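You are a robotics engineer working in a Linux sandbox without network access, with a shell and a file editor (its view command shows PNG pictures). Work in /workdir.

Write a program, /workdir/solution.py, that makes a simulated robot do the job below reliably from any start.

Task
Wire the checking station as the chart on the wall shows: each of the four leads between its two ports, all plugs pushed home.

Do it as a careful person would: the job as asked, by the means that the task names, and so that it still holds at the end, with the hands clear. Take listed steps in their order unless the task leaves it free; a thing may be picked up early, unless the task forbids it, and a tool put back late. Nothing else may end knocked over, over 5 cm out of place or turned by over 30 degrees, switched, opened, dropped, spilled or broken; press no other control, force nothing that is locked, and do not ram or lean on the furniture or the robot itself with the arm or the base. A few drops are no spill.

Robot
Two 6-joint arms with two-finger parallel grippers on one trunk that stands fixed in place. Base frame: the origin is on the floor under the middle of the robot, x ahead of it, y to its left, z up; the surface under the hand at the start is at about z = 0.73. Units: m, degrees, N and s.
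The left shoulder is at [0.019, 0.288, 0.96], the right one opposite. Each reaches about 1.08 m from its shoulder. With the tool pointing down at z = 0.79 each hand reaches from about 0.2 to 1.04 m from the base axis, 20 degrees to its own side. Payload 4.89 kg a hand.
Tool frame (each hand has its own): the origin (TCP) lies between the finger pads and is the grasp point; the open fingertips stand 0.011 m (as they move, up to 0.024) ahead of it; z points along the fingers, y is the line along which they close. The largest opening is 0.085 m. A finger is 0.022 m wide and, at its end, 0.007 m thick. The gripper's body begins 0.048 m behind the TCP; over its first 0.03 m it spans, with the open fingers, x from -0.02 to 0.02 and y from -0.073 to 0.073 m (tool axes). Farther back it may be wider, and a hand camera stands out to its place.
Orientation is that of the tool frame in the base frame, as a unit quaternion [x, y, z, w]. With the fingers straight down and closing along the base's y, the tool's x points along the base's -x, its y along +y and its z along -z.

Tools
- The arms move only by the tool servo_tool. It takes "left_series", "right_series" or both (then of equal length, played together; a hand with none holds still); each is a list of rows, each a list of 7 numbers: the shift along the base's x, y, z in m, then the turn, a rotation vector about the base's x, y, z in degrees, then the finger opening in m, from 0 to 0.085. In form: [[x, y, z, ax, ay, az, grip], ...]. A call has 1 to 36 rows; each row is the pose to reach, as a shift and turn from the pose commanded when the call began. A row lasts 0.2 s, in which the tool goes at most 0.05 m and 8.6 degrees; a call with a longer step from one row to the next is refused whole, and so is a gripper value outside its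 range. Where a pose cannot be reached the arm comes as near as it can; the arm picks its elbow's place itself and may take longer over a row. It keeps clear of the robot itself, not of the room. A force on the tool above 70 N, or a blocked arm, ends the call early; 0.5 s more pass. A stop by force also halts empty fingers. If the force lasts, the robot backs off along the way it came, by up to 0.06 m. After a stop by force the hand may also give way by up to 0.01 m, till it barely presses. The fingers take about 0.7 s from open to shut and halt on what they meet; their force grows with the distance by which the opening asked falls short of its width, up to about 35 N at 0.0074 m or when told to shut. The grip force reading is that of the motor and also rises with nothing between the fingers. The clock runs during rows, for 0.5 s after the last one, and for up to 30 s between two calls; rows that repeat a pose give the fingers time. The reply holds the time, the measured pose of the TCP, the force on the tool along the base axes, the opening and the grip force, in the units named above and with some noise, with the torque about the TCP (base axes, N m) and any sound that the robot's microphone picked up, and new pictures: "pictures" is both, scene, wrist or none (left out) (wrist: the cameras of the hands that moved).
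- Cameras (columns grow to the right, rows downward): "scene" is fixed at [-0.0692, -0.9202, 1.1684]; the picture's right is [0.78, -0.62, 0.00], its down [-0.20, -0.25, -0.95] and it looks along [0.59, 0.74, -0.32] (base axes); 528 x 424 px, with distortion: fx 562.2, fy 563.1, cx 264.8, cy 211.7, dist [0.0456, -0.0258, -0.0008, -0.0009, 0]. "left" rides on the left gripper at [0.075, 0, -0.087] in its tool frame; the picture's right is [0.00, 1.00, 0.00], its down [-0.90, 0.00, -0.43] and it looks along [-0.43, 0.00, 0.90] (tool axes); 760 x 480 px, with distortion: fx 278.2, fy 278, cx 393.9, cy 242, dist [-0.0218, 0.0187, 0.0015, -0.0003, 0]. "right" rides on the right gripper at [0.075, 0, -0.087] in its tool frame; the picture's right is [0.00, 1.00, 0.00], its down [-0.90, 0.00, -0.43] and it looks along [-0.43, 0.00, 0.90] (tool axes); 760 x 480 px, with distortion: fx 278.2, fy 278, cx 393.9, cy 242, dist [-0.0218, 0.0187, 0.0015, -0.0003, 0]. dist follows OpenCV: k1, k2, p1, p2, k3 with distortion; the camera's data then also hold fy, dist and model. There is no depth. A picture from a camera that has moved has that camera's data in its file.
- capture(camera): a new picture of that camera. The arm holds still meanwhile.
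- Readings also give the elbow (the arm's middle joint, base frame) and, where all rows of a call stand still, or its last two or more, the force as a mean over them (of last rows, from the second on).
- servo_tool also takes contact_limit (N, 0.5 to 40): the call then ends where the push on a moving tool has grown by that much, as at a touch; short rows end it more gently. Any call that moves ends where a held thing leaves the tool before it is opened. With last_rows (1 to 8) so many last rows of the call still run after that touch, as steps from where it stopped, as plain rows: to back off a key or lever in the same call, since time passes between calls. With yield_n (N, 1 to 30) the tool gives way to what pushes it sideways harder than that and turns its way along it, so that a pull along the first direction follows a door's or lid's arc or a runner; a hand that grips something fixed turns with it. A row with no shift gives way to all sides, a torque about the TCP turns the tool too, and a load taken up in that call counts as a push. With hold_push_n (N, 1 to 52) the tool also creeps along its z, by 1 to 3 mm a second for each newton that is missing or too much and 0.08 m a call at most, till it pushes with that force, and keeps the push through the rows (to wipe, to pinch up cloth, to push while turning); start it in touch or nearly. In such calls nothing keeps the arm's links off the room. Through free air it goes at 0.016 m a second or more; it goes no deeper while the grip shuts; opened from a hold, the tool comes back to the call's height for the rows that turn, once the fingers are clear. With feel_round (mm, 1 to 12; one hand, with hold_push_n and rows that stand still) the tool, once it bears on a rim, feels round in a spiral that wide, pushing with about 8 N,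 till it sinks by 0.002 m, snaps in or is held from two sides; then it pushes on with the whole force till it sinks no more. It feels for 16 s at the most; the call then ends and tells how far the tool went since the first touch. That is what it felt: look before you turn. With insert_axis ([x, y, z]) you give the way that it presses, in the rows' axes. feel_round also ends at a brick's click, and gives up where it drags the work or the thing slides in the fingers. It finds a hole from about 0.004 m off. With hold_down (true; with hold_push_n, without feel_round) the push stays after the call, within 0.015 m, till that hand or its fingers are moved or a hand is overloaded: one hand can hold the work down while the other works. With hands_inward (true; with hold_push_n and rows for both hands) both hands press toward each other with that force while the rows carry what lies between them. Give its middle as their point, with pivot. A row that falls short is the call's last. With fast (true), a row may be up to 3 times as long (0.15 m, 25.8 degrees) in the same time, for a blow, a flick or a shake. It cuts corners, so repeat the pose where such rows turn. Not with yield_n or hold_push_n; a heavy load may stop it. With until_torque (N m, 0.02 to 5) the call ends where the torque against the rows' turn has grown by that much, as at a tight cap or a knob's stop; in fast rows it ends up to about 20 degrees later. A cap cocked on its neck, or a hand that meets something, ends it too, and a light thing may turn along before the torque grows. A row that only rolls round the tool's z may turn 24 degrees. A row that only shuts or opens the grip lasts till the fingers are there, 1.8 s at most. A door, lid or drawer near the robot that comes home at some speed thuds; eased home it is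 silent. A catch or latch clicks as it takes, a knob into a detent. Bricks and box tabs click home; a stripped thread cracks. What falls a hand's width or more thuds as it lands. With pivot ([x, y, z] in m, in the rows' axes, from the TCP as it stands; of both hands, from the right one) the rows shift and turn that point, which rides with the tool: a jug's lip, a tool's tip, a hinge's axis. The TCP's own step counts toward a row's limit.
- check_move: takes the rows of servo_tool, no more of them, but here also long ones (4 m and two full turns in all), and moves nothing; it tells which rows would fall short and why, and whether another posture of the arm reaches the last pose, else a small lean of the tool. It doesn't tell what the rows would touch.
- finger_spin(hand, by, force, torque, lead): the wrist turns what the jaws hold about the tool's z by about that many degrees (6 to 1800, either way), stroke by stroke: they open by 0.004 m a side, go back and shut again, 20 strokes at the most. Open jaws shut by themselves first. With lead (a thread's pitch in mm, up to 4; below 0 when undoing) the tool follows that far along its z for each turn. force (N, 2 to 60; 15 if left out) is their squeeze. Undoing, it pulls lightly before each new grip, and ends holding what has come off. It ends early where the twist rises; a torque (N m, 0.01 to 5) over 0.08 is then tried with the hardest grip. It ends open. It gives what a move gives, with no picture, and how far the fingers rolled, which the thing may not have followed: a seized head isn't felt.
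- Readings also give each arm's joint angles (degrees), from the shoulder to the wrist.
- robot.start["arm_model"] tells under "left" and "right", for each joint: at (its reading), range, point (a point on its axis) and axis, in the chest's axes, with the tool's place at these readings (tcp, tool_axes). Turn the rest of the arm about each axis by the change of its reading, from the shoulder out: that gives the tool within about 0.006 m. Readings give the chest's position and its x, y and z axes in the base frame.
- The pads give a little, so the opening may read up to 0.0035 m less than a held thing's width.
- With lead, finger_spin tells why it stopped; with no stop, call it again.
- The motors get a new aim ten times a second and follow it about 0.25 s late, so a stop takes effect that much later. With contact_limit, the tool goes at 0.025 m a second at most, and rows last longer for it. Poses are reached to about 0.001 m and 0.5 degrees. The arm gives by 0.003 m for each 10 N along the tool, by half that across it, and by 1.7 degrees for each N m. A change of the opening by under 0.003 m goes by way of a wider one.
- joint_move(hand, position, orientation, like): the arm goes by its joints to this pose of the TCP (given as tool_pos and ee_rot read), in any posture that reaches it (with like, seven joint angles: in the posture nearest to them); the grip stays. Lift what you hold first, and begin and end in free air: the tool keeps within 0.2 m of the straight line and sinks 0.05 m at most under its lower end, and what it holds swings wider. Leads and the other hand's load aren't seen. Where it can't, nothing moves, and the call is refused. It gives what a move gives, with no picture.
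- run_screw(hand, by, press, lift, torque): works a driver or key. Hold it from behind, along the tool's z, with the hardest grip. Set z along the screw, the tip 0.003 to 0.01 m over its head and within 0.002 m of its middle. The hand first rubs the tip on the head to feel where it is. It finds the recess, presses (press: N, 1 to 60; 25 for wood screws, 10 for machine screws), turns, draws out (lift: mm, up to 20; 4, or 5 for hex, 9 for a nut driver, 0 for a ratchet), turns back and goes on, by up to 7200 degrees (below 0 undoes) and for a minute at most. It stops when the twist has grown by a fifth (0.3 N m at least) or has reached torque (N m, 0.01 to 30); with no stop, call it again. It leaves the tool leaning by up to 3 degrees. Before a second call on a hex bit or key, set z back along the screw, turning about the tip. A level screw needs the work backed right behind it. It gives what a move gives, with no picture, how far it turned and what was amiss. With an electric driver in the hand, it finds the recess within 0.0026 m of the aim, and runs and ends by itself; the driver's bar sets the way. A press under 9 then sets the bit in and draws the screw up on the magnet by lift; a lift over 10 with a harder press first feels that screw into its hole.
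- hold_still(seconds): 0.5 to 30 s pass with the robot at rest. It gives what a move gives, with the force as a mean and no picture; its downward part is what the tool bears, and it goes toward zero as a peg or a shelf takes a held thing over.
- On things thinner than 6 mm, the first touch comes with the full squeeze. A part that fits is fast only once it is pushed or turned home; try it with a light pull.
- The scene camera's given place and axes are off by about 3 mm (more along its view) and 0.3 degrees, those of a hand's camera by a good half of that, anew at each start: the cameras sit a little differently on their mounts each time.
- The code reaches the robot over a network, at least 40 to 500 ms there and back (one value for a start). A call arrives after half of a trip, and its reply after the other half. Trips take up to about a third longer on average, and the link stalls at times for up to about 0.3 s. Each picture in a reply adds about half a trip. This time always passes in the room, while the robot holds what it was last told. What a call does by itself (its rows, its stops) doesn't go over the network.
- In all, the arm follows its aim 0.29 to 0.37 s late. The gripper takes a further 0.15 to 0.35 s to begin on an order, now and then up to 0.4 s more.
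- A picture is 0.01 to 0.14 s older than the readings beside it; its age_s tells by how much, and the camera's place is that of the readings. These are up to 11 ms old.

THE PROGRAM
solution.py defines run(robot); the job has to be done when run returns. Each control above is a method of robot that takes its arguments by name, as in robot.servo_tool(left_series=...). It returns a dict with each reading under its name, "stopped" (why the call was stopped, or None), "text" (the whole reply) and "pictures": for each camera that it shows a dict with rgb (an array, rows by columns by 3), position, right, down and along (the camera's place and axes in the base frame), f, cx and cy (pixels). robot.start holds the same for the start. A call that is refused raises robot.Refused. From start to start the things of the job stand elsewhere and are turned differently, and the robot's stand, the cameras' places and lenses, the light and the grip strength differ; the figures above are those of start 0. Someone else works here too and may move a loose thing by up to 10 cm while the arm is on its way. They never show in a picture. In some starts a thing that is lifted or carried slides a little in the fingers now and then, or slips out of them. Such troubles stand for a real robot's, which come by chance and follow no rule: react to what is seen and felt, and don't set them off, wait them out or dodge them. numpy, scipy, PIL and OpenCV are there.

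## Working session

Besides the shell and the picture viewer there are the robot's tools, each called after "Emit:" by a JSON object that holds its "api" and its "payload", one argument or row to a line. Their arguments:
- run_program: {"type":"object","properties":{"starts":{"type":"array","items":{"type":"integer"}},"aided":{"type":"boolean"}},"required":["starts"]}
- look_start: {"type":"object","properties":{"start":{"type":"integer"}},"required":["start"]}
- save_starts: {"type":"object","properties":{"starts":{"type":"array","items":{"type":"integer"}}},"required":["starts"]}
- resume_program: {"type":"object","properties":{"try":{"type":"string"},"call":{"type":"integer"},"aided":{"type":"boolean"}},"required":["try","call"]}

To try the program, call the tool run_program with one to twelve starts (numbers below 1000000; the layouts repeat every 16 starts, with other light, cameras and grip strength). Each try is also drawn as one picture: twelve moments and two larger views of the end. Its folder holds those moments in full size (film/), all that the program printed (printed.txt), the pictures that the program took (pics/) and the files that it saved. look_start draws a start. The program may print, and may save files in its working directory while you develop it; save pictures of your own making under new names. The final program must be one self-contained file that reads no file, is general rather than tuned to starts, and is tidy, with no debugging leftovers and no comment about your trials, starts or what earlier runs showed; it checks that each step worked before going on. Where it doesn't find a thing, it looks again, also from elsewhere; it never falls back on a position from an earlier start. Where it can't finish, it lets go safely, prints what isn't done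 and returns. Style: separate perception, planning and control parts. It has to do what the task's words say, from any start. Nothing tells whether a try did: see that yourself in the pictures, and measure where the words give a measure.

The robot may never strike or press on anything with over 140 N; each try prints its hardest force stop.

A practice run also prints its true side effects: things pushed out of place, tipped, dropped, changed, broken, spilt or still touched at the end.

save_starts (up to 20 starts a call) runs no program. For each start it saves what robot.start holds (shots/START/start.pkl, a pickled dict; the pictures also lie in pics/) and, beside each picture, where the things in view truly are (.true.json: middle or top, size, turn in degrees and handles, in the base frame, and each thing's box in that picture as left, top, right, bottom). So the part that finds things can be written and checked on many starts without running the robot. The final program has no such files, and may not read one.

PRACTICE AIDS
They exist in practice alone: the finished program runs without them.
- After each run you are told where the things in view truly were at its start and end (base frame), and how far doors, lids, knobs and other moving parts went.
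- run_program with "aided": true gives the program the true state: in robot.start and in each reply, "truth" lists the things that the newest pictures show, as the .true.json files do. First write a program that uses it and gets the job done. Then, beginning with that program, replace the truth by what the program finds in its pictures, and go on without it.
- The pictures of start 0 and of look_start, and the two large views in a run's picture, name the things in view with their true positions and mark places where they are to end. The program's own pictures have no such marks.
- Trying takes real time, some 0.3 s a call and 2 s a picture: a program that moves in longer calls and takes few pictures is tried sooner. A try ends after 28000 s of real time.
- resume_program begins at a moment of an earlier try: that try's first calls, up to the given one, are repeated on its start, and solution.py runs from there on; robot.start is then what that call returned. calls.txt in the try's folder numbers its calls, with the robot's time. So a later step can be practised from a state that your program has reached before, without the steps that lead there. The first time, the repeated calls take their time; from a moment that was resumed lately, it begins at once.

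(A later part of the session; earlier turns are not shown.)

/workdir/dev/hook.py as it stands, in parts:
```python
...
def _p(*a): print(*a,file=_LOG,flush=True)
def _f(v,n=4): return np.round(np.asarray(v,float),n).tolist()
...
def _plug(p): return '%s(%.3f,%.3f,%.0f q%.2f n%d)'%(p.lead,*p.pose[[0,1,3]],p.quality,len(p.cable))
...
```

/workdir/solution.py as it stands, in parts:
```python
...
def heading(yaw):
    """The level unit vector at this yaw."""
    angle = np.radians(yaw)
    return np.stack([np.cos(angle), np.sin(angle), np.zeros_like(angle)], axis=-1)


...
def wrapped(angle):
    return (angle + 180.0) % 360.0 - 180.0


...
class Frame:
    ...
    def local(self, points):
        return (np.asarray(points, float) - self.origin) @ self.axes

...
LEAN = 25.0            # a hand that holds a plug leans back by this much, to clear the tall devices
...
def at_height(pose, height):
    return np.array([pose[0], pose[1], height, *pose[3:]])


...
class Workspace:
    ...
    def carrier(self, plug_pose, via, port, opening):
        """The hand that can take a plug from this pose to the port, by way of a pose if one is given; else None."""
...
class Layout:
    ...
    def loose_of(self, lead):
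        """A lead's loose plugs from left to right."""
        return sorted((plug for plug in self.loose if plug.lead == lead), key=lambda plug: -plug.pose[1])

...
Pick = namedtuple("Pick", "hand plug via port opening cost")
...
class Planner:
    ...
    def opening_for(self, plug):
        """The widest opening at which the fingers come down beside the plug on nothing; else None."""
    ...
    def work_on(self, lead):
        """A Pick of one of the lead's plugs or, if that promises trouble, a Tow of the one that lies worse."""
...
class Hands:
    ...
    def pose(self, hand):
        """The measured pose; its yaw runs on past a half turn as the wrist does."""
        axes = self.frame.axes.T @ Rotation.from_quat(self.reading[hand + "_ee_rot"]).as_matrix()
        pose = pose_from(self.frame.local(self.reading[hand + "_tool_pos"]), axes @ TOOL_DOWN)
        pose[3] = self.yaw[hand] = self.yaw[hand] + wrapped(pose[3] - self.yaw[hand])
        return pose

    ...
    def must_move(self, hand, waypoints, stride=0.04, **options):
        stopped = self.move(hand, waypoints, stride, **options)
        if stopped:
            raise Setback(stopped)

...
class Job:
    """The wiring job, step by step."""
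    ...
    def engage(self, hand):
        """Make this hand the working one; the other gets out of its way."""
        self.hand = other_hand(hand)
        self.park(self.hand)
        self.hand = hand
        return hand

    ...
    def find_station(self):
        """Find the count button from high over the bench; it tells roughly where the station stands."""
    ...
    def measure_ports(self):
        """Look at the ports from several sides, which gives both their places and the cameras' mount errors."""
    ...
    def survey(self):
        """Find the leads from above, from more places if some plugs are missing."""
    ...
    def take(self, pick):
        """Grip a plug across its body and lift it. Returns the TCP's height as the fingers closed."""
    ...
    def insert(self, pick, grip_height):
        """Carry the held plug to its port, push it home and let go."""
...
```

View /workdir/runs/014_start67/pics/000_scene.png

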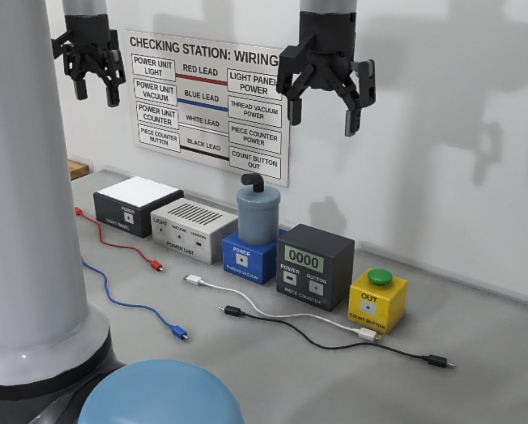

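```bash
cd /workdir; cat > dev/exp_lift.py <<'E'

def _rel(J,hand,lead,tag,S=None):
    r=J.hands.robot.capture(camera='scene'); pose=J.hands.pose(hand); u=heading(pose[3])
    for t in r.get('truth',[]):
        if t['name'].startswith(lead) and 'plug' in t['name']:
            c=J.hands.frame.local(t['centre']); d=c-pose[:3]
            if np.linalg.norm(d)>.03: _p('REL',tag,lead,'ahead %.3f side %.3f z %.3f'%(d@u,np.cross(u,d)[2],c[2]),'at',_f(c[:2],3),'want',S is not None and _f(S[:2],3),'yaw %.0f tilt %s'%(wrapped(t['yaw']+90),t['tilt']),t['foot_top_z'],'t%.1f'%r['time'])
def _wire(s):
    s.find_station(); s.measure_ports(); H=s.hands
    for lead,first,yaw in (('black','piece counter BUTTON',75),('red','power unit LIGHT',-75),('white','power unit COUNTER',70),('blue','power unit VACUUM',65)):
        P=s.planner; P.layout=L=s.survey(); P.fussy=True
        for plug in L.loose_of(lead)[::-1 if yaw<0 else 1][::-1 if lead in('white',) else 1]:
            op=P.opening_for(plug); hand=op and s.space.carrier(plug.pose,None,first,op)
            if hand: break
        else: _p('REL no pick',lead); continue
        pick=Pick(hand,plug,None,first,op,0); _S['step']=('pick',lead,plug.pose,first,None); s.engage(hand); h=s.take(pick)
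        p=H.pose(hand); top=at_height(p,.44); H.must_move(hand,[top],.02,contact_limit=6); _rel(s,hand,lead,'top')
        u=heading(yaw); pivot=np.array([-.11,s.space.ports[first][1],0]); S=pivot-.26*u
        over=np.array([*(S+.06*u)[:2],.44,yaw,LEAN,0]); H.must_move(hand,[over],.02,contact_limit=6); _rel(s,hand,lead,'over',S); _rel(s,hand,lead,'over',S)
        H.must_move(hand,[at_height(over,.35)],.02,contact_limit=6); _rel(s,hand,lead,'touch',S)
        mid=np.array([*(S+.21*u)[:2],.25,yaw,LEAN,0]); H.must_move(hand,[mid],.02,contact_limit=6); _rel(s,hand,lead,'mid',S)
        end=np.array([-.08,pivot[1],.12,yaw/2,LEAN,0]); H.must_move(hand,[end],.02,contact_limit=6); _rel(s,hand,lead,'end',S)
        s.insert(pick,h); _rel(s,hand,lead,'in',S)
        P.layout=L=s.survey(); st=P.work_on(lead); _p('REL second',_plug(L.loose_of(lead)[0]),type(st).__name__)
        if isinstance(st,Pick): _S['step']=('pick',lead,st.plug.pose,st.port,None); s.engage(st.hand); s.insert(st,s.take(st))
    s.survey(); return False
Job.wire=_wire
_S['steps']=[]
E
cat src/*.py dev/hook.py dev/exp_lift.py > solution.py; python3 -m py_compile solution.py
```

```text
(no output)
```

Emit:
{"api": "run_program", "payload": {
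  "starts": [73,77,78],
  "aided": true
}}

```text
start 73: the program ran to its end; ended at 121 s after 45 calls; force stops 0; side effects: none; picture: runs/015_start73/film.png
truly, at the start (base frame, m): red lead middle [0.615, 0.276, 0.733]; red lead plug middle [0.612, 0.452, 0.736], turned 3.0 degrees; red lead plug middle [0.627, 0.1, 0.736], turned -178.0 degrees; blue lead middle [0.508, 0.192, 0.733]; blue lead plug middle [0.539, 0.365, 0.736], turned -9.0 degrees; blue lead plug middle [0.486, 0.017, 0.736], turned 171.0 degrees; white lead middle [0.567, -0.125, 0.732]; white lead plug middle [0.554, 0.05, 0.735], turned 5.0 degrees; white lead plug middle [0.587, -0.299, 0.735], turned -175.0 degrees; black lead middle [0.622, -0.154, 0.733]; black lead plug middle [0.627, 0.023, 0.736], turned 0.0 degrees; black lead plug middle [0.626, -0.332, 0.736], turned 180.0 degrees
truly, at the end (base frame, m): red lead middle [0.615, 0.276, 0.733]; red lead plug middle [0.612, 0.452, 0.736], turned 3.0 degrees; red lead plug middle [0.627, 0.1, 0.736], turned -178.0 degrees; blue lead middle [0.508, 0.192, 0.733]; blue lead plug middle [0.539, 0.365, 0.736], turned -9.0 degrees; blue lead plug middle [0.486, 0.017, 0.736], turned 171.0 degrees; white lead middle [0.567, -0.125, 0.732]; white lead plug middle [0.555, 0.05, 0.735], turned 5.0 degrees; white lead plug middle [0.587, -0.299, 0.735], turned -175.0 degrees; black lead middle [0.538, -0.095, 0.745]; black lead plug middle [0.586, 0.029, 0.737], turned 31.0 degrees; black lead plug middle [0.637, -0.098, 0.736], turned 178.0 degrees
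),t['foot_top_z'],'t%.1f'%r['time'])
                                                                                                                                                                                                                                            ~^^^^^^^^
KeyError: 'time'

 171MB

start 77: the program ran to its end; ended at 133 s after 42 calls; force stops 0; side effects: none; picture: runs/015_start77/film.png
truly, at the start (base frame, m): red lead middle [0.532, 0.174, 0.733]; red lead plug middle [0.496, 0.346, 0.736], turned 13.0 degrees; red lead plug middle [0.576, 0.003, 0.736], turned -167.0 degrees; blue lead middle [0.468, 0.258, 0.733]; blue lead plug middle [0.503, 0.086, 0.736], turned -170.0 degrees; white lead middle [0.48, -0.224, 0.732]; white lead plug middle [0.484, -0.048, 0.735], turned 0.0 degrees; white lead plug middle [0.484, -0.399, 0.735], turned 180.0 degrees; black lead middle [0.419, -0.123, 0.733]; black lead plug middle [0.417, 0.055, 0.736], turned 2.0 degrees; black lead plug middle [0.429, -0.301, 0.736], turned -178.0 degrees
truly, at the end (base frame, m): red lead middle [0.532, 0.174, 0.733]; red lead plug middle [0.496, 0.346, 0.736], turned 13.0 degrees; red lead plug middle [0.576, 0.003, 0.736], turned -167.0 degrees; blue lead middle [0.468, 0.258, 0.733]; blue lead plug middle [0.442, 0.432, 0.736], turned 10.0 degrees; blue lead plug middle [0.503, 0.086, 0.736], turned -170.0 degrees; white lead middle [0.48, -0.224, 0.732]; white lead plug middle [0.484, -0.048, 0.735], turned -1.0 degrees; white lead plug middle [0.484, -0.399, 0.735], turned 180.0 degrees; black lead middle [0.386, -0.065, 0.744]; black lead plug middle [0.394, 0.056, 0.736], turned -27.0 degrees; black lead plug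 middle [0.473, -0.017, 0.736], turned -71.0 degrees
),t['foot_top_z'],'t%.1f'%r['time'])
                                                                                                                                                                                                                                            ~^^^^^^^^
KeyError: 'time'

 169MB

start 78: the program ran to its end; ended at 120 s after 43 calls; force stops 0; side effects: none; picture: runs/015_start78/film.png
truly, at the start (base frame, m): red lead middle [0.573, 0.271, 0.733]; red lead plug middle [0.564, 0.447, 0.736], turned 4.0 degrees; red lead plug middle [0.59, 0.096, 0.736], turned -176.0 degrees; blue lead middle [0.401, 0.148, 0.733]; blue lead plug middle [0.389, 0.324, 0.736], turned 6.0 degrees; blue lead plug middle [0.422, -0.026, 0.736], turned -175.0 degrees; white lead middle [0.423, -0.157, 0.732]; white lead plug middle [0.383, 0.014, 0.735], turned 15.0 degrees; white lead plug middle [0.471, -0.326, 0.735], turned -166.0 degrees; black lead middle [0.549, -0.292, 0.733]; black lead plug middle [0.563, -0.115, 0.736], turned -3.0 degrees; black lead plug middle [0.542, -0.47, 0.736], turned 177.0 degrees
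truly, at the end (base frame, m): red lead middle [0.573, 0.271, 0.733]; red lead plug middle [0.564, 0.447, 0.736], turned 4.0 degrees; red lead plug middle [0.59, 0.096, 0.736], turned -176.0 degrees; blue lead middle [0.401, 0.148, 0.733]; blue lead plug middle [0.389, 0.324, 0.736], turned 6.0 degrees; blue lead plug middle [0.422, -0.026, 0.736], turned -175.0 degrees; white lead middle [0.423, -0.157, 0.732]; white lead plug middle [0.383, 0.014, 0.735], turned 15.0 degrees; white lead plug middle [0.471, -0.326, 0.735], turned -166.0 degrees; black lead middle [0.446, -0.35, 0.744]; black lead plug middle [0.549, -0.354, 0.736], turned -7.0 degrees; black lead plug middle [0.484, -0.475, 0.736], turned -157.0 degrees
),t['foot_top_z'],'t%.1f'%r['time'])
                                                                                                                                                                                                                                            ~^^^^^^^^
KeyError: 'time'

 171MB
```

```bash
cd /workdir; sed -i "s/,'t%.1f'%r\['time'\])/)/" dev/exp_lift.py; cat src/*.py dev/hook.py dev/exp_lift.py > solution.py; python3 -m py_compile solution.py
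```

```text
(no output)
```

Emit:
{"api": "run_program", "payload": {
  "starts": [73,77,78],
  "aided": true
}}

```text
start 73: the program ran to its end; ended at 621 s after 239 calls; force stops 0; side effects: none; picture: runs/016_start73/film.png
truly, at the start (base frame, m): red lead middle [0.615, 0.276, 0.733]; red lead plug middle [0.612, 0.452, 0.736], turned 3.0 degrees; red lead plug middle [0.627, 0.1, 0.736], turned -178.0 degrees; blue lead middle [0.508, 0.192, 0.733]; blue lead plug middle [0.539, 0.365, 0.736], turned -9.0 degrees; blue lead plug middle [0.486, 0.017, 0.736], turned 171.0 degrees; white lead middle [0.567, -0.125, 0.732]; white lead plug middle [0.554, 0.05, 0.735], turned 5.0 degrees; white lead plug middle [0.587, -0.299, 0.735], turned -175.0 degrees; black lead middle [0.622, -0.154, 0.733]; black lead plug middle [0.627, 0.023, 0.736], turned 0.0 degrees; black lead plug middle [0.626, -0.332, 0.736], turned 180.0 degrees
truly, at the end (base frame, m): red lead middle [0.595, 0.258, 0.751]; red lead plug middle [0.691, 0.31, 0.772], turned -90.0 degrees; red lead plug middle [0.691, 0.209, 0.772], turned -90.0 degrees; blue lead middle [0.6, 0.072, 0.75]; blue lead plug middle [0.69, 0.155, 0.771], turned -90.0 degrees; blue lead plug middle [0.691, -0.01, 0.772], turned -90.0 degrees; white lead middle [0.619, -0.01, 0.752]; white lead plug middle [0.691, -0.122, 0.772], turned -90.0 degrees; white lead plug middle [0.69, 0.101, 0.771], turned -89.0 degrees; black lead middle [0.594, -0.228, 0.751]; black lead plug middle [0.693, -0.178, 0.772], turned -90.0 degrees; black lead plug middle [0.693, -0.28, 0.772], turned -90.0 degrees
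Not done: the plugs are in, but not all were seen or felt to be home.
 226MB

start 77: the program ran to its end; ended at 700 s after 235 calls; force stops 0; side effects: none; picture: runs/016_start77/film.png
truly, at the start (base frame, m): red lead middle [0.532, 0.174, 0.733]; red lead plug middle [0.496, 0.346, 0.736], turned 13.0 degrees; red lead plug middle [0.576, 0.003, 0.736], turned -167.0 degrees; blue lead middle [0.468, 0.258, 0.733]; blue lead plug middle [0.503, 0.086, 0.736], turned -170.0 degrees; white lead middle [0.48, -0.224, 0.732]; white lead plug middle [0.484, -0.048, 0.735], turned 0.0 degrees; white lead plug middle [0.484, -0.399, 0.735], turned 180.0 degrees; black lead middle [0.419, -0.123, 0.733]; black lead plug middle [0.417, 0.055, 0.736], turned 2.0 degrees; black lead plug middle [0.429, -0.301, 0.736], turned -178.0 degrees
truly, at the end (base frame, m): red lead middle [0.502, 0.261, 0.751]; red lead plug middle [0.591, 0.209, 0.772], turned -90.0 degrees; red lead plug middle [0.591, 0.31, 0.772], turned -90.0 degrees; blue lead middle [0.501, 0.072, 0.751]; blue lead plug middle [0.591, 0.155, 0.772], turned -90.0 degrees; blue lead plug middle [0.591, -0.01, 0.772], turned -90.0 degrees; white lead middle [0.519, -0.01, 0.754]; white lead plug middle [0.591, -0.122, 0.772], turned -90.0 degrees; white lead plug middle [0.59, 0.101, 0.772], turned -90.0 degrees; black lead middle [0.494, -0.229, 0.751]; black lead plug middle [0.593, -0.178, 0.772], turned -90.0 degrees; black lead plug middle [0.593, -0.28, 0.772], turned -90.0 degrees
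Not done: the plugs are in, but not all were seen or felt to be home.
 229MB

start 78: the program ran to its end; ended at 678 s after 262 calls; force stops 0; side effects: none; picture: runs/016_start78/film.png
truly, at the start (base frame, m): red lead middle [0.573, 0.271, 0.733]; red lead plug middle [0.564, 0.447, 0.736], turned 4.0 degrees; red lead plug middle [0.59, 0.096, 0.736], turned -176.0 degrees; blue lead middle [0.401, 0.148, 0.733]; blue lead plug middle [0.389, 0.324, 0.736], turned 6.0 degrees; blue lead plug middle [0.422, -0.026, 0.736], turned -175.0 degrees; white lead middle [0.423, -0.157, 0.732]; white lead plug middle [0.383, 0.014, 0.735], turned 15.0 degrees; white lead plug middle [0.471, -0.326, 0.735], turned -166.0 degrees; black lead middle [0.549, -0.292, 0.733]; black lead plug middle [0.563, -0.115, 0.736], turned -3.0 degrees; black lead plug middle [0.542, -0.47, 0.736], turned 177.0 degrees
truly, at the end (base frame, m): red lead middle [0.502, 0.209, 0.751]; red lead plug middle [0.591, 0.159, 0.772], turned -90.0 degrees; red lead plug middle [0.591, 0.26, 0.772], turned -90.0 degrees; blue lead middle [0.501, 0.023, 0.751]; blue lead plug middle [0.591, 0.105, 0.772], turned -90.0 degrees; blue lead plug middle [0.591, -0.06, 0.772], turned -90.0 degrees; white lead middle [0.512, -0.06, 0.752]; white lead plug middle [0.59, 0.051, 0.772], turned -90.0 degrees; white lead plug middle [0.59, -0.172, 0.772], turned -90.0 degrees; black lead middle [0.503, -0.277, 0.75]; black lead plug middle [0.593, -0.33, 0.772], turned -90.0 degrees; black lead plug middle [0.593, -0.228, 0.772], turned -90.0 degrees
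Not done: the plugs are in, but not all were seen or felt to be home.
h 282MB
```

```bash
cd /workdir; grep -h 'REL\|SETB' runs/016_start73/log.txt runs/016_start77/log.txt | cut -c1-150
```

```text
REL top black ahead -0.059 side -0.001 z 0.097 at [-0.077, 0.231] want False yaw -89 tilt 3 [0.801, 0.853]
REL over black ahead -0.053 side -0.003 z 0.089 at [-0.173, -0.144] want [-0.177, -0.149] yaw -104 tilt 4 [0.793, 0.846]
REL over black ahead -0.047 side -0.003 z 0.089 at [-0.171, -0.138] want [-0.177, -0.149] yaw -104 tilt 5 [0.793, 0.846]
REL touch black ahead -0.064 side -0.004 z 0.024 at [-0.177, -0.154] want [-0.177, -0.149] yaw -104 tilt 22 [0.727, 0.781]
REL mid black ahead -0.190 side -0.003 z 0.006 at [-0.167, -0.13] want [-0.177, -0.149] yaw -120 tilt 90 [0.73, 0.743]
REL end black ahead -0.228 side -0.152 z 0.006 at [-0.169, -0.158] want [-0.177, -0.149] yaw -95 tilt 90 [0.73, 0.743]
REL in black ahead 0.014 side 0.001 z 0.042 at [-0.011, 0.102] want [-0.177, -0.149] yaw 0 tilt 91 [0.764, 0.779]
REL in black ahead -0.142 side -0.260 z 0.006 at [-0.169, -0.159] want [-0.177, -0.149] yaw -90 tilt 90 [0.73, 0.743]
REL second black(-0.169,-0.155,268 q0.76 n82) Pick
REL top red ahead -0.062 side 0.004 z 0.098 at [-0.077, 0.456] want False yaw 90 tilt 2 [0.804, 0.852]
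REL in red ahead 0.013 side -0.002 z 0.042 at [-0.014, 0.489] want [-0.177, 0.74] yaw 0 tilt 91 [0.764, 0.779]
REL second red(-0.172,0.745,98 q0.68 n82) Pick
REL top white ahead -0.067 side 0.002 z 0.099 at [-0.127, 0.058] want False yaw 95 tilt 1 [0.806, 0.853]
REL over white ahead -0.066 side 0.003 z 0.091 at [-0.203, 0.132] want [-0.199, 0.137] yaw -113 tilt 1 [0.797, 0.844]
REL over white ahead -0.066 side 0.003 z 0.091 at [-0.203, 0.132] want [-0.199, 0.137] yaw -113 tilt 1 [0.797, 0.844]
REL touch white ahead -0.066 side 0.004 z 0.023 at [-0.204, 0.132] want [-0.199, 0.137] yaw -112 tilt 19 [0.729, 0.777]
REL mid white ahead -0.210 side 0.004 z 0.023 at [-0.203, 0.135] want [-0.199, 0.137] yaw -112 tilt 10 [0.729, 0.777]
REL end white ahead -0.275 side -0.143 z 0.005 at [-0.223, 0.109] want [-0.199, 0.137] yaw -100 tilt 90 [0.73, 0.741]
REL in white ahead -0.193 side -0.256 z 0.005 at [-0.217, 0.127] want [-0.199, 0.137] yaw -108 tilt 90 [0.73, 0.741]
REL in white ahead 0.010 side -0.002 z 0.041 at [-0.015, 0.381] want [-0.199, 0.137] yaw 0 tilt 94 [0.764, 0.778]
REL second white(-0.218,0.128,252 q0.69 n84) Pick
REL top blue ahead -0.067 side -0.003 z 0.097 at [-0.173, 0.565] want False yaw -96 tilt 2 [0.803, 0.851]
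REL over blue ahead -0.055 side -0.001 z 0.089 at [-0.218, 0.206] want [-0.22, 0.199] yaw -114 tilt 3 [0.795, 0.843]
REL over blue ahead -0.053 side 0.000 z 0.089 at [-0.218, 0.208] want [-0.22, 0.199] yaw -114 tilt 3 [0.795, 0.843]
REL touch blue ahead -0.062 side -0.005 z 0.022 at [-0.215, 0.193] want [-0.22, 0.199] yaw -113 tilt 20 [0.728, 0.777]
REL mid blue ahead -0.200 side -0.009 z 0.006 at [-0.21, 0.205] want [-0.22, 0.199] yaw -118 tilt 90 [0.73, 0.743]
REL end blue ahead -0.245 side -0.138 z 0.006 at [-0.213, 0.187] want [-0.22, 0.199] yaw -101 tilt 90 [0.73, 0.743]
REL in blue ahead 0.008 side -0.000 z 0.041 at [-0.015, 0.435] want [-0.22, 0.199] yaw 0 tilt 94 [0.762, 0.779]
REL in blue ahead -0.188 side -0.249 z 0.006 at [-0.213, 0.187] want [-0.22, 0.199] yaw -101 tilt 90 [0.73, 0.743]
REL second blue(-0.213,0.188,259 q0.73 n84) Pick
REL top black ahead -0.081 side -0.003 z 0.096 at [-0.18, 0.241] want False yaw -85 tilt 2 [0.799, 0.852]
REL over black ahead -0.061 side -0.002 z 0.092 at [-0.176, -0.15] want [-0.177, -0.149] yaw -104 tilt 2 [0.794, 0.847]
REL over black ahead -0.058 side -0.002 z 0.091 at [-0.175, -0.147] want [-0.177, -0.149] yaw -104 tilt 3 [0.794, 0.847]
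REL touch black ahead -0.064 side -0.004 z 0.025 at [-0.174, -0.156] want [-0.177, -0.149] yaw -104 tilt 23 [0.727, 0.781]
REL mid black ahead -0.199 side -0.002 z 0.007 at [-0.17, -0.14] want [-0.177, -0.149] yaw -112 tilt 90 [0.73, 0.743]
REL end black ahead -0.228 side -0.151 z 0.007 at [-0.17, -0.159] want [-0.177, -0.149] yaw -95 tilt 90 [0.73, 0.743]
REL in black ahead 0.015 side -0.000 z 0.043 at [-0.012, 0.102] want [-0.177, -0.149] yaw 0 tilt 90 [0.765, 0.779]
REL in black ahead -0.142 side -0.262 z 0.007 at [-0.17, -0.16] want [-0.177, -0.149] yaw -91 tilt 90 [0.73, 0.743]
REL second black(-0.169,-0.157,267 q0.78 n82) Pick
REL top red ahead -0.075 side 0.001 z 0.101 at [-0.088, 0.542] want False yaw -75 tilt 0 [0.806, 0.854]
REL over red ahead -0.048 side -0.005 z 0.098 at [-0.18, 0.728] want [-0.177, 0.74] yaw 107 tilt 4 [0.803, 0.851]
REL over red ahead -0.056 side -0.003 z 0.098 at [-0.18, 0.736] want [-0.177, 0.74] yaw 107 tilt 3 [0.803, 0.851]
REL touch red ahead -0.064 side -0.003 z 0.024 at [-0.18, 0.742] want [-0.177, 0.74] yaw 107 tilt 16 [0.728, 0.778]
REL mid red ahead -0.195 side -0.003 z 0.007 at [-0.177, 0.727] want [-0.177, 0.74] yaw 94 tilt 90 [0.73, 0.743]
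REL end red ahead -0.263 side 0.153 z 0.007 at [-0.196, 0.768] want [-0.177, 0.74] yaw 95 tilt 90 [0.73, 0.743]
REL in red ahead 0.012 side 0.001 z 0.043 at [-0.013, 0.489] want [-0.177, 0.74] yaw 0 tilt 90 [0.765, 0.779]
REL in red ahead -0.168 side 0.264 z 0.007 at [-0.194, 0.752] want [-0.177, 0.74] yaw 100 tilt 90 [0.73, 0.743]
REL second red(-0.195,0.752,102 q0.75 n82) Pick
REL top white ahead -0.050 side 0.003 z 0.095 at [-0.12, -0.061] want False yaw 89 tilt 4 [0.8, 0.848]
REL over white ahead -0.072 side 0.002 z 0.096 at [-0.204, 0.127] want [-0.199, 0.137] yaw -113 tilt 1 [0.801, 0.848]
REL over white ahead -0.067 side 0.002 z 0.095 at [-0.202, 0.131] want [-0.199, 0.137] yaw -113 tilt 1 [0.801, 0.848]
REL touch white ahead -0.065 side 0.004 z 0.024 at [-0.203, 0.133] want [-0.199, 0.137] yaw -112 tilt 16 [0.729, 0.777]
REL mid white ahead -0.210 side 0.001 z 0.025 at [-0.201, 0.137] want [-0.199, 0.137] yaw -112 tilt 2 [0.73, 0.777]
REL end white ahead -0.271 side -0.148 z 0.006 at [-0.217, 0.104] want [-0.199, 0.137] yaw -97 tilt 90 [0.73, 0.741]
REL in white ahead -0.185 side -0.257 z 0.006 at [-0.21, 0.124] want [-0.199, 0.137] yaw -106 tilt 90 [0.73, 0.741]
REL in white ahead 0.012 side 0.000 z 0.043 at [-0.015, 0.381] want [-0.199, 0.137] yaw 0 tilt 90 [0.766, 0.778]
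REL second white(-0.210,0.124,254 q0.69 n84) Pick
REL top blue ahead -0.062 side -0.002 z 0.100 at [-0.148, 0.641] want False yaw -78 tilt 2 [0.804, 0.853]
REL over blue ahead -0.057 side -0.001 z 0.098 at [-0.217, 0.204] want [-0.22, 0.199] yaw -113 tilt 3 [0.803, 0.852]
REL over blue ahead -0.061 side -0.002 z 0.099 at [-0.218, 0.2] want [-0.22, 0.199] yaw -113 tilt 2 [0.804, 0.852]
REL touch blue ahead -0.065 side -0.003 z 0.024 at [-0.22, 0.193] want [-0.22, 0.199] yaw -113 tilt 13 [0.728, 0.778]
REL mid blue ahead -0.201 side -0.001 z 0.007 at [-0.213, 0.207] want [-0.22, 0.199] yaw -126 tilt 90 [0.73, 0.743]
REL end blue ahead -0.246 side -0.135 z 0.007 at [-0.217, 0.191] want [-0.22, 0.199] yaw -108 tilt 90 [0.73, 0.743]
REL in blue ahead 0.009 side -0.001 z 0.043 at [-0.014, 0.435] want [-0.22, 0.199] yaw 0 tilt 90 [0.765, 0.779]
REL in blue ahead -0.194 side -0.247 z 0.007 at [-0.217, 0.19] want [-0.22, 0.199] yaw -105 tilt 90 [0.73, 0.743]
REL second blue(-0.217,0.189,254 q0.71 n84) Pick
```

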